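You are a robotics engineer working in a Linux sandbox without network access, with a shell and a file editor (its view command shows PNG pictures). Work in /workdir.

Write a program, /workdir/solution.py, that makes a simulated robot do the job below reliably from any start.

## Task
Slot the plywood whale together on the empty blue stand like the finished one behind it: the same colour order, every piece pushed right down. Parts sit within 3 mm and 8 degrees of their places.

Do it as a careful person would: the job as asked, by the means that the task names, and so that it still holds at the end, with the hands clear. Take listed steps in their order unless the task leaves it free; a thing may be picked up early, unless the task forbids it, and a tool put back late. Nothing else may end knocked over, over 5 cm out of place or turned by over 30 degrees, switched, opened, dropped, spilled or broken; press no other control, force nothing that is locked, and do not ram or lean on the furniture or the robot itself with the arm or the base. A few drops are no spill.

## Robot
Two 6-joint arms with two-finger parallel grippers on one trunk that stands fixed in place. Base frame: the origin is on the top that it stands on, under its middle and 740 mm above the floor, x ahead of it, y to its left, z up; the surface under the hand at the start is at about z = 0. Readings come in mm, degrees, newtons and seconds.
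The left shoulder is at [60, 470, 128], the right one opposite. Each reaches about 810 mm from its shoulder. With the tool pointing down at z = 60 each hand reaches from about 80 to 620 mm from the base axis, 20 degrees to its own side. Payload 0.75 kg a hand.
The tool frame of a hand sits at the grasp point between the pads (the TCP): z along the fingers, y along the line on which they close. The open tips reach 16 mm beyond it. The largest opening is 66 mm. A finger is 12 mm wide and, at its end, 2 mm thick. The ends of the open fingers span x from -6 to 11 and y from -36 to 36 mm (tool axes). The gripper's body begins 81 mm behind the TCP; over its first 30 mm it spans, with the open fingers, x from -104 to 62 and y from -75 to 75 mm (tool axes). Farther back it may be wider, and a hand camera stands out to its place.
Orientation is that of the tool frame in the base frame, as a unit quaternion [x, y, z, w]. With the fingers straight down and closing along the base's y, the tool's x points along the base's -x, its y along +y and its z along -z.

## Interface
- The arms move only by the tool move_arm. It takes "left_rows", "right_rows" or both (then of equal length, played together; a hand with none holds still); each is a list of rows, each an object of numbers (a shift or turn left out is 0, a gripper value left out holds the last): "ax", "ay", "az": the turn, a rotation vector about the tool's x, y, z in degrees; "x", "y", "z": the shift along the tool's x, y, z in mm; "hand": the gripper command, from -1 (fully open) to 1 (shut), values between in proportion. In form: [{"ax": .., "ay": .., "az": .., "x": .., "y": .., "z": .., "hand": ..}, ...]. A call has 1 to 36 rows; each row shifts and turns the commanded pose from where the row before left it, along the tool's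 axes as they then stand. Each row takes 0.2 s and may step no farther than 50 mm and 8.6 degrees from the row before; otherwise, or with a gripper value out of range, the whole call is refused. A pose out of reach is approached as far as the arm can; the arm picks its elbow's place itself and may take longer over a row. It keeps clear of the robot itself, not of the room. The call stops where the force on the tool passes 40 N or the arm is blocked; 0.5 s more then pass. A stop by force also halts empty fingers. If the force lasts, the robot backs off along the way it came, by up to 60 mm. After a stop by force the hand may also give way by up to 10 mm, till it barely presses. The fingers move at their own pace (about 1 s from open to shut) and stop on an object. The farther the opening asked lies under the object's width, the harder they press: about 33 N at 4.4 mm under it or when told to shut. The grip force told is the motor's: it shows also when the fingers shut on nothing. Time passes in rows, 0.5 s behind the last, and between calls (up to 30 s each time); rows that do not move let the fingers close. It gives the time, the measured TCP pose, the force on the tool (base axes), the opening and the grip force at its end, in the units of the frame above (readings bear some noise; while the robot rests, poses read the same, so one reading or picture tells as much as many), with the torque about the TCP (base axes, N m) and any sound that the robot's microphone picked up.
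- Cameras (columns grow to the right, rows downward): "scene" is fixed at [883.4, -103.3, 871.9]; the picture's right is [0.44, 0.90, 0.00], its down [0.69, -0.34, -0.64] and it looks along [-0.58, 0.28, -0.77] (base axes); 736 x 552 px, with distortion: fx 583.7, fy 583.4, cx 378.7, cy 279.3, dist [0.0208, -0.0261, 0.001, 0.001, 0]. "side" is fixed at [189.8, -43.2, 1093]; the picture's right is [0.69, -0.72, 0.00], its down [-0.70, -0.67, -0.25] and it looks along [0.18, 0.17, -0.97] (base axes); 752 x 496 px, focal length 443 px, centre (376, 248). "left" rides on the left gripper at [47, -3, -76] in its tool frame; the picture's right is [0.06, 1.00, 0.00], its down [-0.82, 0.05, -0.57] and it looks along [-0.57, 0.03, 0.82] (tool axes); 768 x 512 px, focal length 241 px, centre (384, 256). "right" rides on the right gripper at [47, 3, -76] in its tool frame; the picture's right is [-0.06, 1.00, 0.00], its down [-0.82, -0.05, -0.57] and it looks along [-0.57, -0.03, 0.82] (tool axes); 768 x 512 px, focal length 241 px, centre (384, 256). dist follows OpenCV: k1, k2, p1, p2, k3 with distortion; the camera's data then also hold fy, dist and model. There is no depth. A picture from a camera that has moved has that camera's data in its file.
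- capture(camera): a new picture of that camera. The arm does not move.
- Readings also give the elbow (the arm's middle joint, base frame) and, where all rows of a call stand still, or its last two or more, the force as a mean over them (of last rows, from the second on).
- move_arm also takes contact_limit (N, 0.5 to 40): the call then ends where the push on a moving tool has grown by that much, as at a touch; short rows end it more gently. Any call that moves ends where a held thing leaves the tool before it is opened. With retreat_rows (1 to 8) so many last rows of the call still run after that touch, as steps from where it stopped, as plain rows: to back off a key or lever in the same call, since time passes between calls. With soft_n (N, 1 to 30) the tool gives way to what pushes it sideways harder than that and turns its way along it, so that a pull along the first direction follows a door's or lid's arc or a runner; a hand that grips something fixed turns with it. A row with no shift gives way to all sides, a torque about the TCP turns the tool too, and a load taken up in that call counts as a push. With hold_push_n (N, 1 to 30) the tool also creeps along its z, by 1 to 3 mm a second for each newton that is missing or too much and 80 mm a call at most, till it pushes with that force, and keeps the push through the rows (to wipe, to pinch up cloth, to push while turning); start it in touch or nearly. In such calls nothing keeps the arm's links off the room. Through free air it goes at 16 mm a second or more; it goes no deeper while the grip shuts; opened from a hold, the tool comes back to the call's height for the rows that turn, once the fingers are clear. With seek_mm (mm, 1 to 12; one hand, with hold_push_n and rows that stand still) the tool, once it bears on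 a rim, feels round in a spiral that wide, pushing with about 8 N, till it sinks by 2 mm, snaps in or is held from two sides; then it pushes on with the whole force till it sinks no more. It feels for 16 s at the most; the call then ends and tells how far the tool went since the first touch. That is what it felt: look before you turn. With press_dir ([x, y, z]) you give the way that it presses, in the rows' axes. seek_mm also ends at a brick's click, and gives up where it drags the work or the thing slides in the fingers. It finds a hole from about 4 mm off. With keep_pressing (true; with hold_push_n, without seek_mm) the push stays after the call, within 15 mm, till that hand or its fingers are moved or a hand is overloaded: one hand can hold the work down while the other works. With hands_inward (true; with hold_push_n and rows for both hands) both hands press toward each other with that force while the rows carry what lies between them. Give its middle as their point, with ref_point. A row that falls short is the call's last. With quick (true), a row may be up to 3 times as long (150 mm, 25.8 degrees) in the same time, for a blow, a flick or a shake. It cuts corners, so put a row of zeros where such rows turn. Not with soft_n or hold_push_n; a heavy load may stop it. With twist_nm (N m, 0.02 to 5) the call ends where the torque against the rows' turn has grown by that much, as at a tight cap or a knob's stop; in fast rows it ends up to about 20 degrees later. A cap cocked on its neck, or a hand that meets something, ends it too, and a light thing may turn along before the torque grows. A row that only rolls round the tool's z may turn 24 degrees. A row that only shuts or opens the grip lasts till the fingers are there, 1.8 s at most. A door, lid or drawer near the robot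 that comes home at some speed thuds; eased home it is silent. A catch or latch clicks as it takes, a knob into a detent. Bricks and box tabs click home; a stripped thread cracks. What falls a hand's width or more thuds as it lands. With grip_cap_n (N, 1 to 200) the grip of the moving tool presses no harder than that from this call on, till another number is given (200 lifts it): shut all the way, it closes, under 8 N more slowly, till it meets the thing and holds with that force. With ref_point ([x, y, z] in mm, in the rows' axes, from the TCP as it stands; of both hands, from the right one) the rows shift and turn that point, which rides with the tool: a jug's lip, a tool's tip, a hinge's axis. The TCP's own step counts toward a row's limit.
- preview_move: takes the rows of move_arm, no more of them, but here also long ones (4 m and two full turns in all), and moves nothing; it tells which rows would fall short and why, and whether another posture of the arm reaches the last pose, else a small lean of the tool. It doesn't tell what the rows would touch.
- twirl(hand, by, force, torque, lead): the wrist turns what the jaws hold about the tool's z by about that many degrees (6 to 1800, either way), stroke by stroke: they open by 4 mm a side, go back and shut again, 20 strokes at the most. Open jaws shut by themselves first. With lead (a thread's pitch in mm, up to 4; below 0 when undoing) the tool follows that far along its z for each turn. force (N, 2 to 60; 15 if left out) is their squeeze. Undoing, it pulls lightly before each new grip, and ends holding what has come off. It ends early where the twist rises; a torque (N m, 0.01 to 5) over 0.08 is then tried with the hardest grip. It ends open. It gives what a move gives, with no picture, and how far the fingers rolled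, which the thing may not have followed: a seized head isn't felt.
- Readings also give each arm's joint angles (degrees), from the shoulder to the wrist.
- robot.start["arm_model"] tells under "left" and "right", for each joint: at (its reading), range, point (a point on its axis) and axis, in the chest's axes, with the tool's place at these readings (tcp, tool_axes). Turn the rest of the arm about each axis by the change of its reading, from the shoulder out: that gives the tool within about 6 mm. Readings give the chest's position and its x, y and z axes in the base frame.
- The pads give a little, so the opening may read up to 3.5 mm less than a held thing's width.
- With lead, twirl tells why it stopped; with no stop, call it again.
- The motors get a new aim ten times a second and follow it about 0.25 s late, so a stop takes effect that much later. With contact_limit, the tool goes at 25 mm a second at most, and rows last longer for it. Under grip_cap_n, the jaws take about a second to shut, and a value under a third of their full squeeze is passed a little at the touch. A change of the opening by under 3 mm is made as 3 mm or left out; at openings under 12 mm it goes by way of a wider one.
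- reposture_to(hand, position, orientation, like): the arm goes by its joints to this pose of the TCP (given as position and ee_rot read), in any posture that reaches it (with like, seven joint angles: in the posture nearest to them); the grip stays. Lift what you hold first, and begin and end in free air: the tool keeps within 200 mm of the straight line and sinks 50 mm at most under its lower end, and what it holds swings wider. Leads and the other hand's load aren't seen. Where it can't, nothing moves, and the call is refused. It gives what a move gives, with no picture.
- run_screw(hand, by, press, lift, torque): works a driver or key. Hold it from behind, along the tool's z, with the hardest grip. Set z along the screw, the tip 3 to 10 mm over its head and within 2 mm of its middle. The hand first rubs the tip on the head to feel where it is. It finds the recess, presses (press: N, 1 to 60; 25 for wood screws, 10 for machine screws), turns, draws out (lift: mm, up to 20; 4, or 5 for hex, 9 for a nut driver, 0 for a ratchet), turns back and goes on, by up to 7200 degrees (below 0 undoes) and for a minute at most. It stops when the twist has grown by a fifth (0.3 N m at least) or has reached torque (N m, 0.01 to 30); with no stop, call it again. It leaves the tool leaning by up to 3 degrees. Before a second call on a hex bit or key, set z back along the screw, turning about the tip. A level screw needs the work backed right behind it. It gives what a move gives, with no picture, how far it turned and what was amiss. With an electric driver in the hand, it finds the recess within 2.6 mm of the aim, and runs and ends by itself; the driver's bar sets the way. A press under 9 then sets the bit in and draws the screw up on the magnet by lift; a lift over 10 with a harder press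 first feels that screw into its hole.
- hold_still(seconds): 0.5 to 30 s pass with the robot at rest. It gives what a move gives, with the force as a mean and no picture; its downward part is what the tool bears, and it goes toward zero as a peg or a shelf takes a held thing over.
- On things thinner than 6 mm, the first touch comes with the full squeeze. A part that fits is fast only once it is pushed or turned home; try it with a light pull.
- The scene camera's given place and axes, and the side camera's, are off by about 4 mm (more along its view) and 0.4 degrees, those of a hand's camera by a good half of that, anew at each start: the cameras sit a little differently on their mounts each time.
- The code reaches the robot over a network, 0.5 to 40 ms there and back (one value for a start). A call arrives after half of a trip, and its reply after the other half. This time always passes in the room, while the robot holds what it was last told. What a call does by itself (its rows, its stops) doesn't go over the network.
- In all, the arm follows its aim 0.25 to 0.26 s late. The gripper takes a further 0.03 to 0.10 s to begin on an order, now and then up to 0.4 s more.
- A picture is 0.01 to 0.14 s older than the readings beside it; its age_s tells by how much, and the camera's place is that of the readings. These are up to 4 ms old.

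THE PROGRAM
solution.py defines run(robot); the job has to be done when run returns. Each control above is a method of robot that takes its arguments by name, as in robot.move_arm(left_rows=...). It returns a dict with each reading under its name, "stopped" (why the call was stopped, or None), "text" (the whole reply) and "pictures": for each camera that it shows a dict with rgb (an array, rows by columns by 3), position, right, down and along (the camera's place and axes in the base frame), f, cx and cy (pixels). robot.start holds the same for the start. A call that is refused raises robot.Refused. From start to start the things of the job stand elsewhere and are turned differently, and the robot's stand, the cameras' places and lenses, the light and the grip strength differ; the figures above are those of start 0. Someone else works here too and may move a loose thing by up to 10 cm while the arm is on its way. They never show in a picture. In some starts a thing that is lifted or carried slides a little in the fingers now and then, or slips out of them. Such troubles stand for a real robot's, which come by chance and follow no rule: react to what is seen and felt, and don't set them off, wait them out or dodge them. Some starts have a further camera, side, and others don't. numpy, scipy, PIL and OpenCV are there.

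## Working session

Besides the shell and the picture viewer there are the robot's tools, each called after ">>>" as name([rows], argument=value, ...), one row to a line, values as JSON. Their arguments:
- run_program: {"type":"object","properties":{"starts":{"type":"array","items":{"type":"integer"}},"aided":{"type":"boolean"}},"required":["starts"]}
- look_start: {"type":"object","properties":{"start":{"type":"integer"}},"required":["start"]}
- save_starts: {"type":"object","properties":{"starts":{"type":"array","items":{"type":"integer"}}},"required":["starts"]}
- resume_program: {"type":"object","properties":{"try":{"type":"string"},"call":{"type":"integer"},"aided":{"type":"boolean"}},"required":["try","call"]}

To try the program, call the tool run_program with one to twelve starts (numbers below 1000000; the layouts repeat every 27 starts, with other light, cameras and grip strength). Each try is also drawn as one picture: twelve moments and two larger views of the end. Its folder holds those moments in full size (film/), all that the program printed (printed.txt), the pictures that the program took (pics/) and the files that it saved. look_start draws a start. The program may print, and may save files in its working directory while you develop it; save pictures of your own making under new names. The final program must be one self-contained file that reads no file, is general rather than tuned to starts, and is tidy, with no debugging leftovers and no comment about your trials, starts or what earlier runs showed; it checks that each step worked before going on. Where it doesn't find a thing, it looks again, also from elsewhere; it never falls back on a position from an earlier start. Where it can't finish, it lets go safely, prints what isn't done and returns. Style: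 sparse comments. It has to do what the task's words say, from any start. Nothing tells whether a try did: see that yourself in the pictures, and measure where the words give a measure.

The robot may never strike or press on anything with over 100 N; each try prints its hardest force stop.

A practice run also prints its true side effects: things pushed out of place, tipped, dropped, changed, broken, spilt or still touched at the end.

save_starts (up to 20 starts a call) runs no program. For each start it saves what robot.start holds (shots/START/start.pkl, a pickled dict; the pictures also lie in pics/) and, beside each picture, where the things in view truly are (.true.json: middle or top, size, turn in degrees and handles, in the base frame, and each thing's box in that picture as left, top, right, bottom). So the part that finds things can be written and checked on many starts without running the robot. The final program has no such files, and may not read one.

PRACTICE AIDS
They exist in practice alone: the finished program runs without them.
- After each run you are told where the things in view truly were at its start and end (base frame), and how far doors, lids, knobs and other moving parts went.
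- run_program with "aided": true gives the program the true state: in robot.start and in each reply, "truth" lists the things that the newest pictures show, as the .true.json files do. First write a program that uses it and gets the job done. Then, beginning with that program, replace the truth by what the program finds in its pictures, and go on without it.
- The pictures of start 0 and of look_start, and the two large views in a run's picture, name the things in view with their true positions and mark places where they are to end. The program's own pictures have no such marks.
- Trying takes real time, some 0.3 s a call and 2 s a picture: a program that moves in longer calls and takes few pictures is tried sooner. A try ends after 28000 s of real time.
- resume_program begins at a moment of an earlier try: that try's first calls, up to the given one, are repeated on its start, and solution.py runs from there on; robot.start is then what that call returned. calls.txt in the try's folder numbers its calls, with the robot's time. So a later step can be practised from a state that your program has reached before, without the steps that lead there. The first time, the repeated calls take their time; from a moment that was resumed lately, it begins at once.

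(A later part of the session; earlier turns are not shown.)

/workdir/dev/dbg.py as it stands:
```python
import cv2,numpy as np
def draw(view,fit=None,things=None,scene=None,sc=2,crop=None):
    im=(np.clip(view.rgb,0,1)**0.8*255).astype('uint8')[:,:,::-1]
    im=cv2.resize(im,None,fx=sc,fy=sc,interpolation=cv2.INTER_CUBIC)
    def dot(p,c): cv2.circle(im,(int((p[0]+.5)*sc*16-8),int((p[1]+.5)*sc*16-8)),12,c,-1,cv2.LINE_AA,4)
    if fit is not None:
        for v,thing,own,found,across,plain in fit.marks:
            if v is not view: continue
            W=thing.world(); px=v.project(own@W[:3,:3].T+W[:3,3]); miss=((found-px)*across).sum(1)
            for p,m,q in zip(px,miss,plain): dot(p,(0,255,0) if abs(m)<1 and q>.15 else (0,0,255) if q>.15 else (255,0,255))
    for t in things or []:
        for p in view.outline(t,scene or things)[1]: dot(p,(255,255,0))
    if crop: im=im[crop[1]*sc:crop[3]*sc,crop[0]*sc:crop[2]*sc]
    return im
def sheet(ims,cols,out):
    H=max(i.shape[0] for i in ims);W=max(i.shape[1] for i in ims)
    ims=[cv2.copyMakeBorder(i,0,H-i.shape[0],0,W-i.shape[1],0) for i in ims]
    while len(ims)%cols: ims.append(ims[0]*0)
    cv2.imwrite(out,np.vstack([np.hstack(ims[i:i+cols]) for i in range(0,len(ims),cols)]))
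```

```bash
cd /workdir; cat dev/v4.py dev/mock.py dev/base.py; cat dev/sum.py
```

```text
exec(open('dev/base.py').read())
class R:
    def capture(s,camera): return {'pictures':s.start['pictures']}
for n in map(int,sys.argv[1:]):
    r=R(); r.start=pickle.load(open(f'shots/{n}/start.pkl','rb')); TR=tab.truth(n); J=Table(r); t=time.time(); J.lost_at=None; out=[]
    for cam in J.fixed[:1 if os.environ.get('ONE') else 2]+[a.camera for a in J.arms]:
        had=list(J.scene); v=J.look([cam],*J.roots())[0][0]; J.identify(v)
        out.append(cam.name[:2]+':'+''.join(x.name[0].upper() if x in J.holders() else x.name[0] for x in J.scene if x not in had and "'" not in x.name)+('+c' if J.ribs[0].seats else '')+('+s' if J.body.seats else ''))
        if not len(J.questions(*J.parts)): break
    errs=[]
    for x in J.scene:
        if "'" in x.name: continue
        c=[(np.linalg.norm(apply(x.world(),x.shape.middle)-t_['centre']),t_['yaw']) for k,t_ in TR.items() if x.name.split()[0] in k and (x.name!='blue rib' or 'rib' in k)]
        if c and x is not J.model and min(c)[0]>22: errs.append('%s %.0f'%(x.name,min(c)[0]))
        if c and x is J.stand and J.body.seats and abs((heading(x.world()@J.body.seats[0])-min(c)[1]+180)%360-180)>5: errs.append('DIRECTION')
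        if c and x is J.body and abs((heading(x.world())-min(c)[1]+180)%360-180)>5: errs.append('BODYDIR')
    if J.ribs[0].seats and (np.diff([x.seats[0][0,3] for x in J.ribs])<0).any(): errs.append('ORDER')
    print(n,' '.join(out),'MISSING',[x.name for x in J.holders()+J.parts if x not in J.scene],errs,'%.0fs'%(time.time()-t),flush=True)
# kinematic dry run with still pictures; --blind: things come from the truth and looks do nothing
import sys,pickle,os,time
sys.path.insert(0,'/workdir/dev'); import tab
os.chdir('/workdir'); exec(open('solution.py').read())
class Mock:
    class Refused(Exception): pass
    def __init__(s,n):
        s.start=pickle.load(open(f'shots/{n}/start.pkl','rb')); s.truth=list(tab.truth(n).values()); s.r=dict(s.start); s.calls=0; s.rows=0; s.pics=0; s.r['stopped']=None
    def move_arm(s,**k):
        s.r=dict(s.r); s.calls+=1
        for h in ('left','right'):
            T=frame(s.r[h+'_position'],Rotation.from_quat(s.r[h+'_ee_rot']).as_matrix()); rows=k.get(h+'_rows') or []; assert len(rows)<=36
            for r in rows:
                v=np.array([r.get(a,0) for a in ('x','y','z','ax','ay','az')],float); assert np.linalg.norm(v[:3])<=50 and np.linalg.norm(v[3:])<=8.6,v
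                T=T@from_vec(v); s.rows+=1
                if 'hand' in r: s.r[h+'_finger_gap']=max(33*(1-r['hand']),4.5)
            s.r[h+'_position']=T[:3,3]; s.r[h+'_ee_rot']=Rotation.from_matrix(T[:3,:3]).as_quat()
        return s.r
    def hold_still(s,seconds): return s.r
    def capture(s,camera): s.pics+=1; return {'pictures':{camera:s.start['pictures'][camera]}}
def from_truth(job,*a):
    if job.scene: return
    B=job.belief; blocks=list(job.blocks)
    for t in m.truth:
        n=t['name']; P=on_table(*t['centre'][:2],t['yaw'])
        x=job.stand if 'stand' in n else job.rail if 'rail' in n else blocks.pop() if 'block' in n else job.model if 'model' in n else None
        if x: B.put(x,None,P,ON_TABLE*2); job.scene+=[x]+(job.model_parts if x is job.model else [])
    for t in m.truth:
        n=t['name']; P=on_table(*t['centre'][:2],t['yaw'])
        part=next((p for p in job.parts if p.name.split()[0] in n and ('rib' in n)==('rib' in p.name)),None)
        if part is None: continue
        P=P@(shift(-16,0,8) if part is job.body else turn('z',-90)@shift(z=8))
        h=min([job.rail]+job.blocks,key=lambda x:np.linalg.norm(x.pose[:2,3]-P[:2,3]))
        B.put(part,h,inv(h.pose)@P,IN_GROOVE); job.scene.append(part)
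    job.floor=0.0; job.body.seats=[ON_STAND]
    for k,r in enumerate(job.ribs): r.assign(SLOTS[k+1],DEPTHS[k+1])
if '--blind' in sys.argv:
    def look(s,cams,*a): m.pics+=len(cams)
    Job.look=look; Job.survey=from_truth; Arm.SAG=Arm.SAG*0; Arm.FRICTION=Arm.FRICTION*0; Arm.FRICTION_BY_LOAD=Arm.FRICTION_BY_LOAD*0
m=Mock(int(sys.argv[1])); os.makedirs('/tmp/m'+sys.argv[1],exist_ok=True); os.chdir('/tmp/m'+sys.argv[1]); open('log.txt','w'); t=time.time(); run(m); print('calls',m.calls,'rows',m.rows,'pics',m.pics,'time',time.time()-t)
import sys,pickle,time,glob,os,re; sys.path.insert(0,'/workdir/dev'); import tab
exec(''.join(open(f).read() for f in sorted(glob.glob('/workdir/src/[a-i]_*.py')))); exec(open('/workdir/dev/trace.py').read())
from PIL import Image
from dbg import sheet
class Rec:
    def __init__(s,run):
        s.dir=f'/workdir/runs/{run}'; s.log,s.shots,s.start,s.balance=pickle.load(open(s.dir+'/rec.pkl','rb'))[:4]; s.text=open(s.dir+'/log.txt').read()
        fs=[f for f in sorted(glob.glob(s.dir+'/pics/*.png'),key=lambda f:int(os.path.basename(f).split('_')[0])) if '/000_' not in f]; cs=[i+1 for i,x in enumerate(s.log) if x[3]]; s.files=dict(zip(cs,fs))
    def picture(s,call,cam):
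        for c in range(call,call-4,-1):
            if cam in s.log[c-1][3]:
                p=dict(s.log[c-1][3][cam]); p['rgb']=np.array(Image.open(s.files[c]).convert('RGB')); return p
    def shot(s,call): return next(x for x in s.shots if x[0]==call)
    def view(s,call,cam):
        _,cams,C,W,A,part=s.shot(call)
        balls=np.vstack([np.c_[apply(T,hand_balls(max(g,6))[:,:3]),hand_balls(max(g,6))[:,3]] for q,g,T in A.values()])
        return View(s.picture(call,cam),Thing(cam,pose=C[cam]),balls,s.balance[cam]),W
    def shows(s): return [(int(a)+1,b) for a,b in re.findall(r'(\d+) +SHOW (\w+)',s.text)]
def rect(v,T,x0,x1,z0,z1,sc,y=0,flat=False,grid=10):
    X,Z=np.meshgrid(np.arange(x0,x1,1/sc)+.5/sc,np.arange(z1,z0,-1/sc)-.5/sc)
    px=v.project(apply(T,np.stack([X,Z,X*0+y] if flat else [X,X*0+y,Z],-1)))[0]
    im=(np.clip(sample(v.rgb,px),0,1)**.7*255).astype('uint8')[:,:,::-1].copy(); o=im.copy()
    for x in range(int(np.ceil(x0/grid))*grid,x1,grid): cv2.line(o,(int((x-x0)*sc),0),(int((x-x0)*sc),9999),(0,0,0),1); cv2.putText(im,str(x),(int((x-x0)*sc)+2,12),0,.4,(0,0,255))
    for z in range(int(np.ceil(z0/grid))*grid,z1,grid): cv2.line(o,(0,int((z1-z)*sc)),(9999,int((z1-z)*sc)),(0,0,0),1); cv2.putText(im,str(z),(2,int((z1-z)*sc)-2),0,.4,(0,0,255))
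    return cv2.addWeighted(im,.75,o,.25,0)
import sys,re,glob
for d in sorted(sum([glob.glob(f'runs/{a}*') for a in sys.argv[1:]],[])):
    t=open(d+'/log.txt').read(); print('==',d)
    chunks=re.split(r'(?m)^\s*\d+  fit ',t)
    print('  survey views',len(re.findall('next_view',chunks[0])),'looks',chunks[0].count(' look '),re.findall(r'STUCK.*|forget.*',chunks[0]))
    for c in chunks[1:]:
        name=c.split()[0]; ev=[]
        for l in c.split('\n'):
            m=re.match(r'\s*(\d+) +(pick|hand_over|insert|survey|recover|forget|STUCK|TEXT|Traceback|next_view|set_down)(.*)',l)
            if m: ev.append({'pick':'P'+m[3][1:2],'hand_over':'H','insert':'I'+m[3][1:2],'recover':'','next_view':'v'}.get(m[2],f'[{m[1]} {m[2]}{m[3][:70]}]'))
        z=[float(x[2]) for x in [re.findall(r'-?\d+\.?\d*',y) for y in re.findall(r'off \[([^\]]*)\] sd',c)]]
        F=[max(abs(float(v)) for v in x.split()) for x in re.findall(r'F \[([^\]]*)\]',c)]
        print('  %-6s'%name,' '.join(e for e in ev if e),'| z',' '.join('%.0f'%v if v>3 else '%.1f'%v for v in z[1:]),'| F %.0f'%max(F+[0]))
```

```bash
cd /workdir; awk '/fit tail/{f=1} f' runs/012_start2/log.txt | cut -c1-190 | grep -v ' > ' | head -120
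```

```text
345  fit tail
345   plan tail
345    0.6s left 50@30,65 w6 None 
345   pick left tail
345    grip 66.0
346     gap 65.8 0.0
349      sweep rail wood (125, 125) 0.20 [ -1.  -4.   0.  -0.  -0. -11.] 0.1s
349     look le sc 2.0s chi 6 rai 0.71/78 blo 0.87/104 blo 0.72/295 mod 0.77/762 sta 0.81/290
349    grip 22.0
350     gap 22.0 0.1
352      sweep rail wood (125, 125) 0.11 [-47.  33.   0.   0.   0.  45.] 0.0s
352     look le 0.7s chi 5 rai 0.78/68 blo 0.00/0 blo 0.79/278 mod 0.72/174 sta 0.75/71
352    take left tail
354     grip 0.0
355      gap 5.3 31.8
357   plan tail
357    0.3s right 50@4,54 w6 [173. -43. 267.  -9. -12.  97.] 
357   hand_over tail right
359    watch right tail
361     look ri 0.1s chi 1 tai 0.99/160
361          tail sup 0.99/160 [ 0.6 -0.1 -0.1  0.5 -0.1 -0.1]
361    grip 22.0
362     gap 21.8 0.2
365     look ri 0.1s chi 0 tai 0.99/139
365          tail sup 0.99/139 [ 1.2 -0.1 -0.1  0.1 -0.3  0.1]
365    take right tail
368     grip 0.0
369      gap 5.1 31.7
369    grip 21.3
370     gap 21.3 0.0
371   plan tail
371    0.3s right 50@4,55 w6 None 
371   insert right tail
372    watch left tail
372     grip 66.0
373      gap 66.0 0.0
376      sweep body teal (125, 125) 0.16 [ 4. -4. -0.  0.  0. -3.] 0.8s
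376     look le ri 1.7s chi 24 sta 0.53/636 tai 0.87/283
376          tail off [ 3.71 -0.35 55.9  -0.95 -2.71  0.08] sd [0.3 0.2 0.2 0.2 0.3 0.2] sup 0.87/283 in right hand [ 0.7  0.   1.7  0.6 -3.1 -0.4] lean -1.0
379      sweep body teal (125, 125) 0.17 [ 4.  0.  0.  0.  0. -3.] 0.8s
379     look le ri 1.9s chi 12 sta 0.56/721 tai 0.91/270
379          tail off [-0.18 -0.67 42.85 -0.08 -0.02 -0.1 ] sd [0.3 0.2 0.2 0.2 0.3 0.2] sup 0.91/270 in right hand [ 0.6  0.   1.2  0.7 -2.8 -0.6] lean -1.0
383      sweep body teal (125, 125) 0.18 [ 8. -4. -0.  0.  0.  0.] 0.5s
383     look le 1.1s chi 2 sta 0.60/512 tai 0.86/135
383          tail off [ 0.38  0.24 29.55 -0.28 -0.37 -0.02] sd [0.4 0.6 0.4 0.5 0.4 0.6] sup 0.86/135 in right hand [ 0.3  0.   1.5  0.8 -3.2 -0.8] lean -1.0
386      sweep body teal (125, 125) 0.16 [ 4.  0.  0.  0.  0. -3.] 0.8s
386     look le ri 2.0s chi 15 sta 0.63/850 tai 0.88/254
386          tail off [-0.74 -0.35 23.59 -0.14  0.47  0.04] sd [0.3 0.2 0.2 0.2 0.3 0.2] sup 0.88/254 in right hand [ 0.7  0.1  0.8  0.8 -2.9 -0.8] lean -0.9
388      sweep body teal (125, 125) 0.18 [ 4. -4. -0.  0.  0.  0.] 0.5s
388     look le 1.1s chi 1 sta 0.63/518 tai 0.77/124
388          tail off [-0.16 -0.76 11.27 -0.46  0.04  0.17] sd [0.4 0.6 0.4 0.5 0.4 0.6] sup 0.77/124 in right hand [ 1.   0.   1.2  1.1 -3.3 -1.1] lean -0.7
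390      sweep body teal (125, 125) 0.17 [ 8. -4. -0.  0.  0.  0.] 0.5s
390     look le 1.1s chi 3 sta 0.63/509 tai 0.84/126
390          tail off [ 0.29 -0.54  1.8  -0.89 -0.81  0.33] sd [0.4 0.6 0.4 0.5 0.4 0.7] sup 0.84/126 in right hand [ 0.7 -0.   1.1  1.5 -3.  -1.7] lean -1.3
392      sweep body teal (125, 125) 0.19 [ 8. -4. -0.  0.  0.  0.] 0.5s
392     look le 1.1s chi 5 sta 0.59/515 tai 0.86/128
392          tail off [ 0.06 -0.66  1.52 -0.84  0.42  0.55] sd [0.4 0.6 0.4 0.6 0.4 0.7] sup 0.86/128 in right hand [ 0.8 -0.1  1.2  2.  -1.  -2.5] lean -2.1
394      sweep body teal (125, 125) 0.20 [ 4. -4. -0.  0.  0.  0.] 0.5s
394     look le 1.1s chi 4 sta 0.59/505 tai 0.83/122
394          tail off [-0.6  -0.82  1.37 -0.66  2.73  0.87] sd [0.3 0.6 0.4 0.6 0.4 0.8] sup 0.83/122 in right hand [ 1.  -0.2  0.7  2.6  3.3 -3. ] lean -2.3
394    STUCK the tail doesn't go right down
395   plan tail
395    0.3s right 53@4,56 w6 None 
395   insert right tail
396    watch left tail
399      sweep body teal (125, 125) 0.10 [ 8.  9.  0.  0.  0. -3.] 0.8s
399      sweep tail teal (18, 18) 0.58 [ 3. -0.  3. -0. -3.  0.] 0.0s
399     look le ri 2.5s chi 9 sta 0.07/670 tai 0.43/297
399          tail off [ 0.52 -5.54 55.   -3.93 -1.44 -0.32] sd [0.6 0.6 0.5 0.5 0.3 0.3] sup 0.43/297 in right hand [ 0.7  0.3  0.7  4.7  1.4 -3.3] lean -2.3
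402      sweep body teal (125, 125) 0.08 [-5. 28.  1.  0.  0.  0.] 0.8s
402      sweep tail teal (18, 18) 0.61 [ 1.  0. -1.  0.  0.  0.] 0.0s
402     look le ri 2.7s chi 3 sta 0.10/747 tai 0.47/317
402          tail off [ 0.04 -2.11 38.54 -0.54  1.07  0.43] sd [0.4 0.5 0.4 0.4 0.3 0.3] sup 0.47/317 in right hand [ 1.7  0.2  1.3  4.   2.5 -3.1] lean -2.3
406      sweep body teal (125, 125) 0.10 [-4.  4.  0.  0.  0.  0.] 0.5s
406      sweep tail teal (18, 18) 0.72 [ 1.  0. -3. -0. -3.  0.] 0.0s
406     look le 1.8s chi 5 sta 0.11/604 tai 0.65/171
406          tail off [-1.77  0.03 31.2   0.09 -1.46  0.57] sd [0.6 0.5 0.6 0.5 0.5 0.6] sup 0.65/171 in right hand [ 1.8  0.2  1.2  3.7  2.7 -3.4] lean -3.6
409      sweep body teal (125, 125) 0.11 [-13.  23.   1.  -0.  -0.   6.] 0.8s
409     look le ri 1.9s chi 9 sta 0.08/769 tai 0.76/294
409          tail off [ 2.05  0.52 24.82  2.   -1.05 -0.08] sd [0.4 0.2 0.5 0.3 0.4 0.3] sup 0.76/294 in right hand [ 1.1  0.1  0.5  2.3  1.7 -2.1] lean -3.5
411      sweep body teal (125, 125) 0.11 [12.  9.  1.  0.  0. -6.] 0.5s
411     look le 1.2s chi 1 sta 0.18/606 tai 0.85/123
411          tail off [-0.22 -1.07 11.36 -0.28 -0.99 -0.04] sd [0.5 0.4 0.6 0.4 0.5 0.5] sup 0.85/123 in right hand [ 1.1  0.1  0.5  2.3  1.6 -2.2] lean -4.3
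413      sweep body teal (125, 125) 0.13 [-4.  4.  0.  0.  0. -3.] 0.5s
413     look le 1.1s chi 17 sta 0.70/603 tai 0.91/111
413          tail off [-0.84 -0.8   1.2   0.28  3.24  0.46] sd [0.4 0.4 0.5 0.4 0.4 0.5] sup 0.91/111 in right hand [ 1.1  0.1  0.7  2.   2.8 -2.7] lean -1.7
415     look le 0.3s chi 6 sta 0.73/615 tai 0.85/113
415          tail off [ 0.19 -0.76  0.8  -0.03  0.16  0.31] sd [0.4 0.4 0.5 0.4 0.4 0.5] sup 0.85/113 in right hand [ 1.   0.   0.4  2.4  4.1 -2.7] lean -1.9
416    grip 14.0
417     gap 14.1 0.0
420      sweep body teal (125, 125) 0.20 [ 0.  0.  0.  0.  0. -3.] 0.8s
420     look le ri 2.0s chi 45 sta 0.55/1312
420          tail off [-0.48 -0.37  1.25  0.21 -2.99 -0.07] sd [0.3 0.2 0.3 0.2 0.4 0.2] sup 0.70/293 in body  lean -1.5
420  inspect
421   grip 66.0
422    gap 66.0 0.1
426    look le ri 0.4s chi 22 sta 0.85/1871
426         tail off [-0.28 -0.54  0.92  0.81 -1.51  0.28] sd [0.3 0.3 0.5 0.7 0.5 0.7] sup 0.86/148 in body  lean -0.3
426         body [-0.18  0.    0.2  -0.35 -0.    0.08] 0.87/517
426         red rib [ 0.12  0.05 -0.06  0.06  0.08  0.72] 0.90/156
426         orange rib [-0.12  0.27  0.5   0.19  0.05 -0.83] 0.71/153
426         yellow rib [ 0.41 -0.41  0.03 -0.12 -0.35 -0.54] 0.70/142
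426         green rib [ 0.11  0.14 -0.43 -0.03  0.19 -0.27] 0.77/135
426         blue rib [ 0.06  0.05  0.27 -0.2  -0.21 -0.13] 0.89/115
426         purple rib [-0.05  0.19  0.02 -0.04 -0.27 -0.05] 0.96/117
426         spout [ 0.34 -0.2   0.13  0.17  1.53  0.02] 0.69/153
426         tail [-0.28 -0.54  0.92  0.81 -1.51  0.28] 0.86/148
426  park left
427  park right
428  left base [ 52.15 471.82 128.18   0.11  -0.29  -0.07] off [ 0.18  0.27  0.05 -1.59  0.36  0.96] cam [ 49.58  -5.04 -78.03] fr [0.19 0.18 0.2  0.16 0.14 0.26]
428  right base [  59.86 -468.77  127.69    0.11    0.28   -0.15] off [-0.38 -0.24 -0.09  2.5   1.77 -3.23] cam [ 45.18   1.33 -76.17] fr [0.11 0.25 0.21 0.44 0.31 0.39]
428  END rail [290.6  -1.8  11. ] -79.3 
428  END body [151.8   5.8  77.7] -91.9 [-0.18  0.    0.2  -0.35 -0.    0.08]
428  END block [ 204.8 -299.2   11. ] -76.3 
428  END orange rib [153.4  53.3  94.4] -2.7 [-0.12  0.27  0.5   0.19  0.05 -0.83]
428  END yellow rib [152.4  25.7  91.9] 177.5 [ 0.41 -0.41  0.03 -0.12 -0.35 -0.54]
428  END blue rib [150.5 -30.2  82.1] -2.0 [ 0.06  0.05  0.27 -0.2  -0.21 -0.13]
428  END block [144.8 269.1  11. ] -58.3 
428  END red rib [154.2  81.1  95. ] 178.8 [ 0.12  0.05 -0.06  0.06  0.08  0.72]
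428  END green rib [151.3  -2.7  87.5] 177.8 [ 0.11  0.14 -0.43 -0.03  0.19 -0.27]
```

```bash
cd /workdir; python3 dev/sum.py 012_start1 012_start7 012_start2 011 | cut -c1-220; ls runs/012_start2 runs/012_start2/film | head -40
```

```text
== runs/011_start0
  survey views 0 looks 11 []
  body   Pl Il | z 19 8 -1.1 -1.3 | F 6
  purple Pl Il Pl Il [109 STUCK the left arm can't reach] Il | z 70 57 40 25 -2.6 -2.1 -2.2 -2.1 0.8 86 71 58 40 28 -0.1 -0.2 | F 9
  blue   Pl Il | z 82 69 44 32 -1.5 -1.6 | F 6
  green  Pr H Il Pl Il | z 89 78 50 36 -2.2 -2.2 -2.4 -2.4 0.3 -0.4 -0.8 | F 6
  yellow Pl Il Pl Il | z 100 88 55 40 -2.5 -2.0 -2.1 -2.1 -0.2 -0.1 -0.5 | F 7
  orange Pl Il | z 107 94 58 51 57 44 -1.1 -1.2 | F 8
  red    Pr Ir | z 107 91 59 45 -1.3 -1.5 | F 9
  spout  Pl Il | z 43 26 24 16 24 9 -1.3 -1.5 | F 13
  tail   Pl Il | z 41 29 24 10 -0.9 -0.3 | F 11
== runs/011_start11
  survey views 0 looks 12 []
  body   Pl Il [52 STUCK the stand has moved] Il [57 STUCK the stand has moved] Il Pl Il Pl Il Pl Il Pl Il | z 20 8 -1.7 37 37 18 6 -2.5 -3.4 -3.3 -3.3 -1.2 -1.3 -1.9 -1.9 -1.9 -1.3 -1.4 -1.9 -1.9 -1.9 -1.3 -1.6 -1.9 -2.
  purple Pr Ir Pr Ir | z 68 60 40 26 -2.6 -2.3 -2.3 -2.3 0.3 0.1 -0.3 | F 5
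  blue   Pl Il | z 82 68 44 31 -1.2 -1.2 | F 7
  green  Pr Ir | z 92 80 52 37 -1.3 -1.4 | F 9
  yellow Pl Il | z 99 86 51 41 -5.0 -1.2 | F 9
  orange Pl Il Pl Il Pl Il Pl Il Pl Il Pl Il Pl Il | z 105 93 57 45 -3.8 -3.5 -3.5 -3.5 -1.8 -2.5 -2.3 -2.3 -2.3 -2.4 -2.7 -2.6 -2.7 -2.7 -2.4 -2.4 -2.4 -2.4 -2.4 -1.1 -1.6 -2.0 -2.0 -1.9 -1.8 -2.0 -1.7 -1.7 -1.7 -1.1 -1
  red    Pr Ir Pl Il | z 98 93 59 45 -1.9 -1.8 -1.7 -1.7 -2.5 -2.9 -0.5 | F 12
  spout  Pl Il | z 43 31 24 11 -1.4 -1.3 | F 4
  tail   Pr Ir | z 40 29 24 10 0.2 0.0 | F 6
== runs/011_start17
  survey views 0 looks 12 []
  body   Pl Il Pl Il | z 17 7 -2.4 -2.3 -2.3 -2.3 -0.8 -1.5 -1.3 | F 8
  purple Pr Ir | z 70 59 41 27 2.4 0.8 -1.3 | F 11
  blue   Pl Il | z 82 66 43 31 -0.6 -0.4 | F 6
  green  Pr Ir | z 92 78 50 37 -1.7 -1.1 | F 7
  yellow Pl H Ir Pr Ir | z 99 85 56 41 -2.5 -2.1 -2.1 -2.1 -0.3 -0.5 -0.4 | F 7
  orange Pl H Ir | z 105 92 58 44 -1.1 -0.5 | F 6
  red    Pr Ir | z 106 94 57 44 -1.6 -1.1 | F 6
  spout  Pl H Ir Pr Ir | z 40 30 25 10 -2.2 -1.6 -1.7 -1.8 -0.5 -1.1 -0.9 | F 6
  tail   Pr Ir | z 37 27 21 7 -0.2 -0.3 | F 14
== runs/011_start3
  survey views 0 looks 12 []
  body   Pl Il Pl Il | z 20 8 -1.4 -1.9 -1.8 -1.8 -0.7 -1.3 -1.4 | F 12
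  purple Pr H Il | z 70 58 39 26 -3.4 -1.0 | F 5
  blue   Pl Il | z 84 67 46 32 -4.1 -0.9 | F 5
  green  Pr Ir | z 91 81 54 39 -1.1 -1.1 | F 13
  yellow Pl Il Pr Ir | z 97 88 55 41 -4.7 -2.6 -2.5 -2.5 -0.5 -0.8 -0.4 | F 11
  orange Pl Il Pr Ir | z 104 92 57 45 -2.4 -2.2 -2.1 -2.1 -0.1 -0.3 0.1 | F 12
  red    Pr Ir Pr Ir | z 106 91 57 44 -3.4 -3.5 -3.5 -3.5 -0.4 -0.8 -1.2 | F 8
  spout  Pl Il | z 41 32 24 12 -0.3 -0.8 | F 15
  tail   Pr H Il | z 40 29 24 12 -0.0 -0.1 | F 4
== runs/012_start1
  survey views 0 looks 12 []
  body   Pr Ir | z 19 9 -0.0 0.0 | F 8
  purple Pr Ir | z 73 57 41 26 -0.7 -0.2 | F 5
  blue   Pl H Ir | z 84 67 44 30 0.7 -0.2 | F 6
  green  Pr Ir | z 91 78 49 37 -1.1 -0.9 | F 7
  yellow Pl H Ir | z 99 87 55 41 -0.4 -0.6 | F 5
  orange Pl Il | z 99 88 54 42 -3.8 1.0 | F 12
  red    Pr Ir | z 105 95 58 45 0.3 0.3 | F 5
  spout  Pl Il | z 42 33 23 10 -1.0 -0.7 | F 7
  tail   Pr Ir | z 40 30 24 12 0.7 1.2 0.5 | F 6
== runs/012_start12
  survey views 12 looks 14 ["STUCK can't find the green rib"]
== runs/012_start13
  survey views 0 looks 12 []
  body   Pl Il | z 20 8 0.6 0.5 | F 9
  purple Pl H Ir | z 73 57 43 28 -3.0 -0.5 | F 5
  blue   Pr Ir | z 82 69 45 31 -2.1 0.5 | F 4
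  green  Pl Il | z 91 82 49 38 -0.3 -0.4 | F 16
  yellow Pr Ir | z 98 87 54 41 -3.8 -0.2 | F 7
  orange Pr Ir | z 105 90 57 44 -1.6 -1.6 | F 6
  red    Pl Il | z 106 92 59 45 -0.6 -0.2 | F 7
  spout  Pr Ir | z 41 28 24 11 -0.1 0.3 | F 10
  tail   Pl H Ir | z 42 29 23 12 0.5 0.8 0.8 | F 7
== runs/012_start2
  survey views 0 looks 12 []
  body   Pl Il | z 23 10 -0.0 -0.1 | F 9
  purple Pl H Ir | z 71 59 41 28 0.0 0.3 | F 6
  blue   Pr Ir | z 84 69 44 31 -1.4 -1.0 | F 5
  green  Pl Il | z 90 79 50 38 -0.5 -0.8 | F 11
  yellow Pr Ir | z 99 87 54 39 -3.6 0.0 | F 12
  orange Pr H Il | z 105 92 57 44 -0.3 -0.2 | F 6
  red    Pl Il | z 105 93 58 44 -0.3 -0.5 | F 4
  spout  Pr H Il | z 43 31 24 11 0.5 0.6 | F 7
  tail   Pl H Ir [394 STUCK the tail doesn't go right down] Ir | z 43 30 24 11 1.8 1.5 1.4 55 39 31 25 11 1.2 0.8 1.2 0.9 | F 16
== runs/012_start7
  survey views 0 looks 12 []
  body   Pl Il | z 20 9 0.3 0.2 | F 14
  purple Pr Ir | z 69 59 39 25 -0.6 0.1 | F 5
  blue   Pl Il | z 82 69 47 33 0.1 0.2 | F 7
  green  Pr Ir | z 93 78 49 37 -0.8 -0.7 | F 8
  yellow Pl Il | z 100 85 50 42 -2.4 -1.9 | F 12
  orange Pl Il | z 100 98 104 95 62 43 -2.0 -1.5 | F 18
  red    Pr Ir | z 105 94 58 46 -0.3 0.0 | F 8
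  spout  Pl H Ir | z 43 30 23 10 -0.3 -0.4 | F 6
  tail   Pr H Il | z 43 28 24 9 0.8 1.0 0.8 | F 5
runs/012_start2:
calls.txt
film
film.png
log.txt
ov
pics
printed.txt
rec.pkl
solution.py

runs/012_start2/film:
00_0s.png
01_48s.png
02_96s.png
03_116s.png
04_171s.png
05_252s.png
06_340s.png
07_460s.png
08_618s.png
09_718s.png
10_827s.png
11_920s.png
```

```bash
cd /workdir; cat dev/m.py; python3 dev/m.py 012_start2 2 0.7 376 399; ls runs/012_start2/ov | tail -22 | tr '\n' ' '
```

```text
import sys,cv2,numpy as np,os,glob
# m.py run cols scale [crop] prefixes...
run=sys.argv[1]; cols=int(sys.argv[2]); sc=float(sys.argv[3]); fs=sys.argv[4:]; crop=None
ims=[]
for a in fs:
    if ',' in a: crop=list(map(int,a.split(','))); continue
    for f in sorted(glob.glob(f'runs/{run}/ov/{a}*.jpg') if not a.startswith('p') else glob.glob(f'runs/{run}/pics/{a[1:]}*.png')):
        im=cv2.imread(f); k=1 if a.startswith('p') else 1.5
        if crop: im=im[int(crop[1]*k):int(crop[3]*k),int(crop[0]*k):int(crop[2]*k)]
        im=cv2.resize(im,None,fx=sc/k,fy=sc/k,interpolation=cv2.INTER_CUBIC if sc>k else cv2.INTER_AREA)
        cv2.putText(im,os.path.basename(f)[:-4],(4,16),0,0.55,(0,0,255),2); ims.append(im)
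H=max(i.shape[0] for i in ims);W=max(i.shape[1] for i in ims)
ims=[cv2.copyMakeBorder(i,0,H-i.shape[0],0,W-i.shape[1],0) for i in ims]
while len(ims)%cols: ims.append(ims[0]*0)
cv2.imwrite('dev/a.png',np.vstack([np.hstack(ims[i:i+cols]) for i in range(0,len(ims),cols)]))
379_right.jpg 383_left.jpg 386_left.jpg 386_right.jpg 388_left.jpg 390_left.jpg 392_left.jpg 394_left.jpg 399_left.jpg 399_right.jpg 402_left.jpg 402_right.jpg 406_left.jpg 409_left.jpg 409_right.jpg 411_left.jpg 413_left.jpg 415_left.jpg 420_left.jpg 420_right.jpg 426_left.jpg 426_right.jpg 
```

View /workdir/dev/a.png

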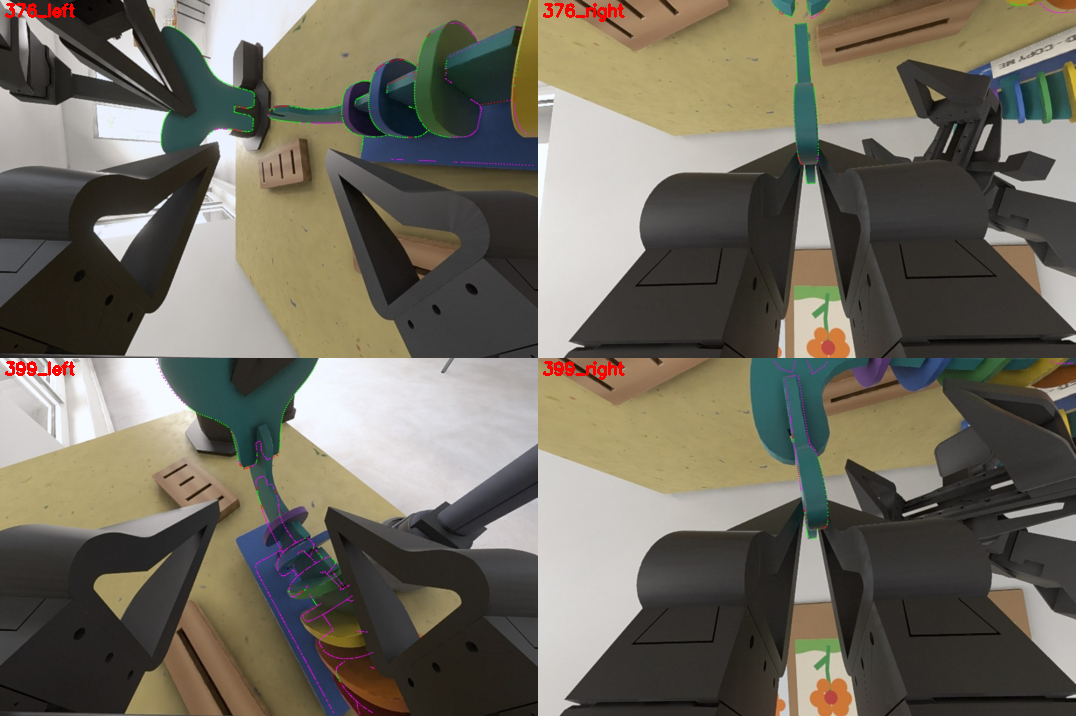

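```bash
cd /workdir; python3 dev/m.py 012_start2 1 1.5 376_left; sed -n '/insert right tail/,+16p' runs/012_start2/log.txt | cut -c1-200 | head -22; grep -n "look le" runs/012_start2/log.txt | sed 's/.*look//' | grep -o "sta [0-9./]*" | tr '\n' ' '
```

```text
371   insert right tail
372     > r 31 free miss [-0.7  0.3 -1.2] [ 0.    0.15 -0.08  0.25 -0.    0.09] gap 5.1 F [-1.  3.  0.] q [101   2 100 -50  90 111]
372    watch left tail
372     grip 66.0
373      gap 66.0 0.0
374      > l 25 free miss [ 1.2 -0.4  2.8] [-0.07 -0.09 -0.5  -0.44  0.13  0.45] gap 66.0 F [ 1. -3.  0.] q [57 21 92 74 59  0]
376      sweep body teal (125, 125) 0.16 [ 4. -4. -0.  0.  0. -3.] 0.8s
376     look le ri 1.7s chi 24 sta 0.53/636 tai 0.87/283
376          tail off [ 3.71 -0.35 55.9  -0.95 -2.71  0.08] sd [0.3 0.2 0.2 0.2 0.3 0.2] sup 0.87/283 in right hand [ 0.7  0.   1.7  0.6 -3.1 -0.4] lean -1.0
377     > r 4 free miss [-0.6 -0.3  0.4] [ 0.2  -0.06  0.11 -0.2   0.1   0.17] gap 5.1 F [ 1. -2. -2.] q [100   2 102 -48  87 112]
379      sweep body teal (125, 125) 0.17 [ 4.  0.  0.  0.  0. -3.] 0.8s
379     look le ri 1.9s chi 12 sta 0.56/721 tai 0.91/270
379          tail off [-0.18 -0.67 42.85 -0.08 -0.02 -0.1 ] sd [0.3 0.2 0.2 0.2 0.3 0.2] sup 0.91/270 in right hand [ 0.6  0.   1.2  0.7 -2.8 -0.6] lean -1.0
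380     > r 2 free miss [ 0.8 -1.2  0.5] [-0.08 -0.12  0.1  -0.04  0.17  0.03] gap 5.1 F [ 1. -1. -2.] q [100   2 103 -48  86 113]
381     > r 2 free miss [-0.2 -0.5  0. ] [ 0.01 -0.03  0.01  0.09  0.1  -0.13] gap 5.1 F [ 1. -3. -3.] q [100   2 103 -48  86 112]
382     > r 5 push miss [0.2 0.4 0.2] [-0.03 -0.02 -0.02 -0.05 -0.1  -0.11] gap 5.1 F [ 0.  2. -0.] q [100   3 104 -48  85 114]
383      sweep body teal (125, 125) 0.18 [ 8. -4. -0.  0.  0.  0.] 0.5s
395   insert right tail
396     > r 4 free miss [-1.3 -1.4 -3.1] [ 0.01  0.07  0.23  0.65  0.02 -2.3 ] gap 6.8 F [-1.  2. -3.] q [101   0 104 -52  87 113]
396    watch left tail
397      > l 19 free miss [-0.8 -0.2  0.6] [ 0.07 -0.09  0.17  0.39 -0.08 -0.24] gap 66.0 F [ 3. -5.  1.] q [59 20 94 76 55 71]
399      sweep body teal (125, 125) 0.10 [ 8.  9.  0.  0.  0. -3.] 0.8s
sta 1.00/251 sta 1.00/19 sta 0.94/181 sta 0.62/162 sta 0.99/278 sta 1.00/241 sta 1.00/197 sta 0.95/563 sta 0.85/286 sta 0.94/1096 sta 0.95/1078 sta 0.92/384 sta 0.95/954 sta 0.92/374 sta 0.91/379 sta 0.93/1033 sta 0.92/976 sta 0.92/1084 sta 0.88/344 sta 0.93/1136 sta 0.89/340 sta 0.84/375 sta 0.90/1092 sta 0.96/212 sta 1.00/11 sta 0.86/1100 sta 0.88/1108 sta 0.80/399 sta 0.79/1289 sta 0.82/382 sta 0.77/399 sta 0.45/1388 sta 0.90/218 sta 0.39/72 sta 0.81/290 sta 0.75/71 sta 0.53/636 sta 0.56/721 sta 0.60/512 sta 0.63/850 sta 0.63/518 sta 0.63/509 sta 0.59/515 sta 0.59/505 sta 0.07/670 sta 0.10/747 sta 0.11/604 sta 0.08/769 sta 0.18/606 sta 0.70/603 sta 0.73/615 sta 0.55/1312 sta 0.85/1871 
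```

View /workdir/dev/a.png

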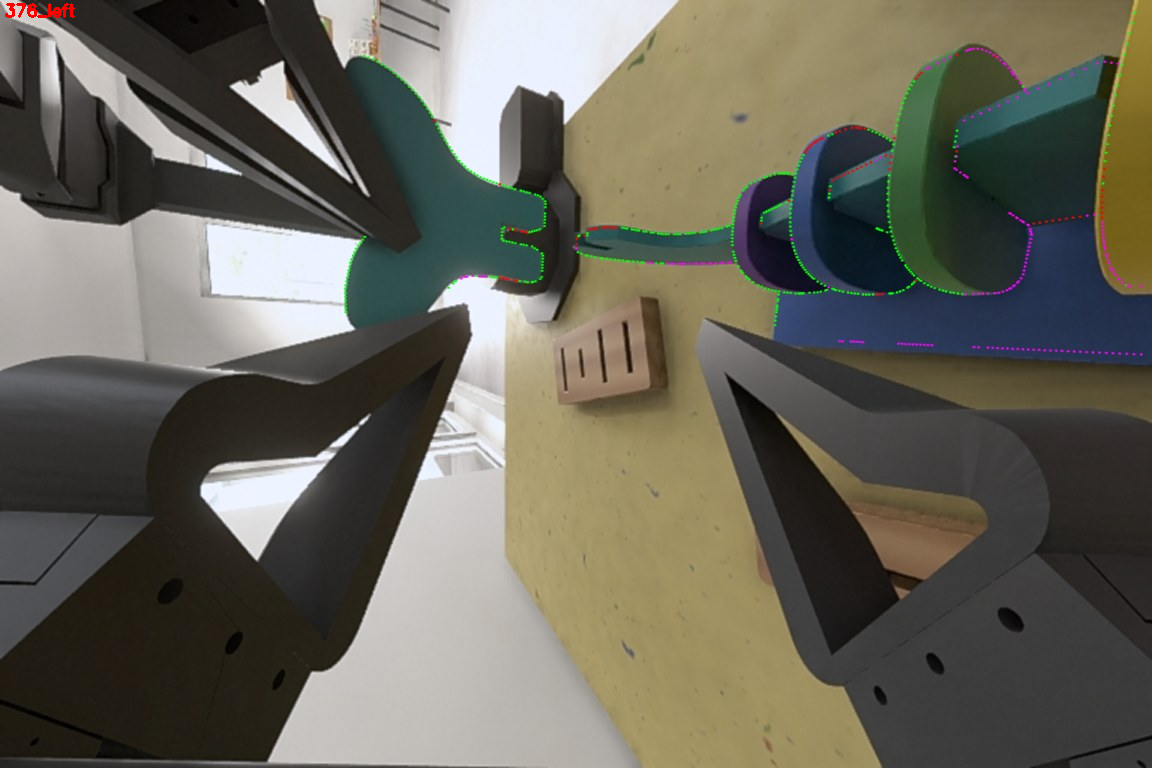

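```bash
cd /workdir; awk '/fit spout/{f=1} /fit tail/{f=0} f' runs/012_start2/log.txt | cut -c1-200 | tail -32; cat dev/d2.py
```

```text
323   plan spout
323    0.3s left 50@18,52 w6 None 
323   insert left spout
324     > l 24 free miss [ 0.1 -0.7 -0.3] [ 0.01  0.11 -0.01 -0.13 -0.09 -0.04] gap 5.3 F [-0. -0. -2.] q [101   2 101 -47  87 105]
324    watch right spout
324     grip 66.0
325      gap 66.0 0.1
326      > r 19 free miss [-0.6  0.6  1.5] [ 0.04  0.03 -0.22  0.05  0.21 -0.11] gap 66.0 F [-1. -1. -0.] q [62 18 99 82 50 77]
328     look ri le 0.5s chi 6 sta 0.78/1209 spo 0.86/250
328          spout off [ 0.53  1.18 58.26 -0.14 -1.45 -0.55] sd [0.3 0.2 0.2 0.3 0.3 0.4] sup 0.86/250 in left hand [ 0.4 -0.1  0.7  0.1  1.3  0.4] lean -0.4
329     > l 5 free miss [-0.2  0.2 -0.4] [-0.08 -0.04 -0.05  0.32 -0.05 -0.2 ] gap 5.3 F [ 0. -2. -1.] q [102   3 104 -48  86 109]
331     look ri le 0.5s chi 3 sta 0.77/1281 spo 0.89/241
331          spout off [ 0.15 -0.4  42.85 -0.32 -0.49 -0.08] sd [0.3 0.1 0.2 0.3 0.3 0.4] sup 0.89/241 in left hand [ 0.2 -0.2  0.7  0.1  1.5  0.6] lean -0.4
332     > l 6 push miss [ 0.8 -0.2  0.7] [-0.07 -0.07  0.01 -0.18 -0.05  0.05] gap 5.3 F [-0. -2. -1.] q [102   4 105 -48  84 111]
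333     look ri 0.3s chi 4 sta 0.78/779 spo 0.92/128
333          spout off [-0.92  0.3  31.45  0.02 -0.38 -0.03] sd [0.4 0.4 0.4 0.4 0.4 0.5] sup 0.92/128 in left hand [-0.1 -0.3  0.5  0.1  1.6  0.8] lean 0.0
334     > l 3 push miss [-0.3 -1.4 -0.3] [ 0.08  0.22 -0.12 -0.22 -0.09  0.18] gap 5.3 F [-2. -3.  0.] q [102   5 106 -49  84 113]
336     look ri le 0.5s chi 2 sta 0.80/1338 spo 0.79/213
336          spout off [-0.05  1.45 23.85  0.1   0.15 -0.17] sd [0.3 0.2 0.2 0.3 0.4 0.4] sup 0.79/213 in left hand [-0.2 -0.2  0.5  0.1  1.7  0.8] lean -0.0
337     > l 6 push miss [-0.   0.1 -0.3] [ 0.02 -0.05  0.14 -0.07 -0.14 -0.01] gap 5.3 F [ 2.  4. -1.] q [102   6 108 -49  82 115]
338     look ri 0.3s chi 1 sta 0.82/770 spo 0.80/97
338          spout off [ 0.4  -0.1  10.92 -0.03 -0.08 -0.29] sd [0.5 0.6 0.5 0.6 0.5 0.5] sup 0.80/97 in left hand [-0.2 -0.2  0.3  0.2  1.8  1. ] lean -0.1
339     > l 6 push miss [ 1.3 -0.3  4.3] [ 0.04 -0.3  -0.1  -0.66  0.36 -0.44] gap 5.3 F [0. 5. 3.] q [102   7 109 -50  81 117]
340     look ri 0.3s chi 3 sta 0.81/754 spo 0.75/88
340          spout off [-0.46  0.26  0.49 -0.15  2.49 -0.45] sd [0.6 0.7 0.5 0.8 0.6 0.6] sup 0.75/88 in left hand [-0.  -0.3  0.5  0.3  1.3  1.1] lean -1.4
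341     > l 1 push miss [-0.1  0.   0.1] [ 0.02 -0.   -0.01  0.01  0.02 -0.01] gap 5.3 F [-0.  0.  0.] q [102   7 109 -50  81 117]
341    grip 14.0
342     gap 14.3 0.1
343     > l 6 free miss [ 0.2 -0.6  0.1] [ 0.02 -0.09  0.14 -0.23 -0.29  0.02] gap 14.3 F [-1. -0. -2.] q [107   6 106 -49  87 116]
345      sweep body teal (125, 125) 0.26 [4. 0. 0. 0. 0. 0.] 0.8s
345     look ri le 2.1s chi 34 sta 0.59/1719
345          spout off [ 0.45 -0.31  0.56 -0.35  2.59 -0.43] sd [0.3 0.2 0.3 0.3 0.4 0.4] sup 0.75/221 in body  lean -1.2
exec(open('dev/base.py').read())
for run in sys.argv[1:]:
    r=Rec(run); last=None; out=[]
    for call,cams,C,W,A,part in r.shots:
        if 'stand' in W and part!='.':
            T=W['stand']
            if last is not None:
                d=to_vec(inv(last)@T)
                if np.linalg.norm(d[:2])>1.0 or abs(d[5])>0.6: out.append('%d %s %s'%(call,part[:3],d[[0,1,5]].round(1)))
            last=T
    print(run,out)
```

```bash
cd /workdir; python3 dev/m.py 012_start4 2 0.75 018 004 010 006
```

```text
(no output)
```

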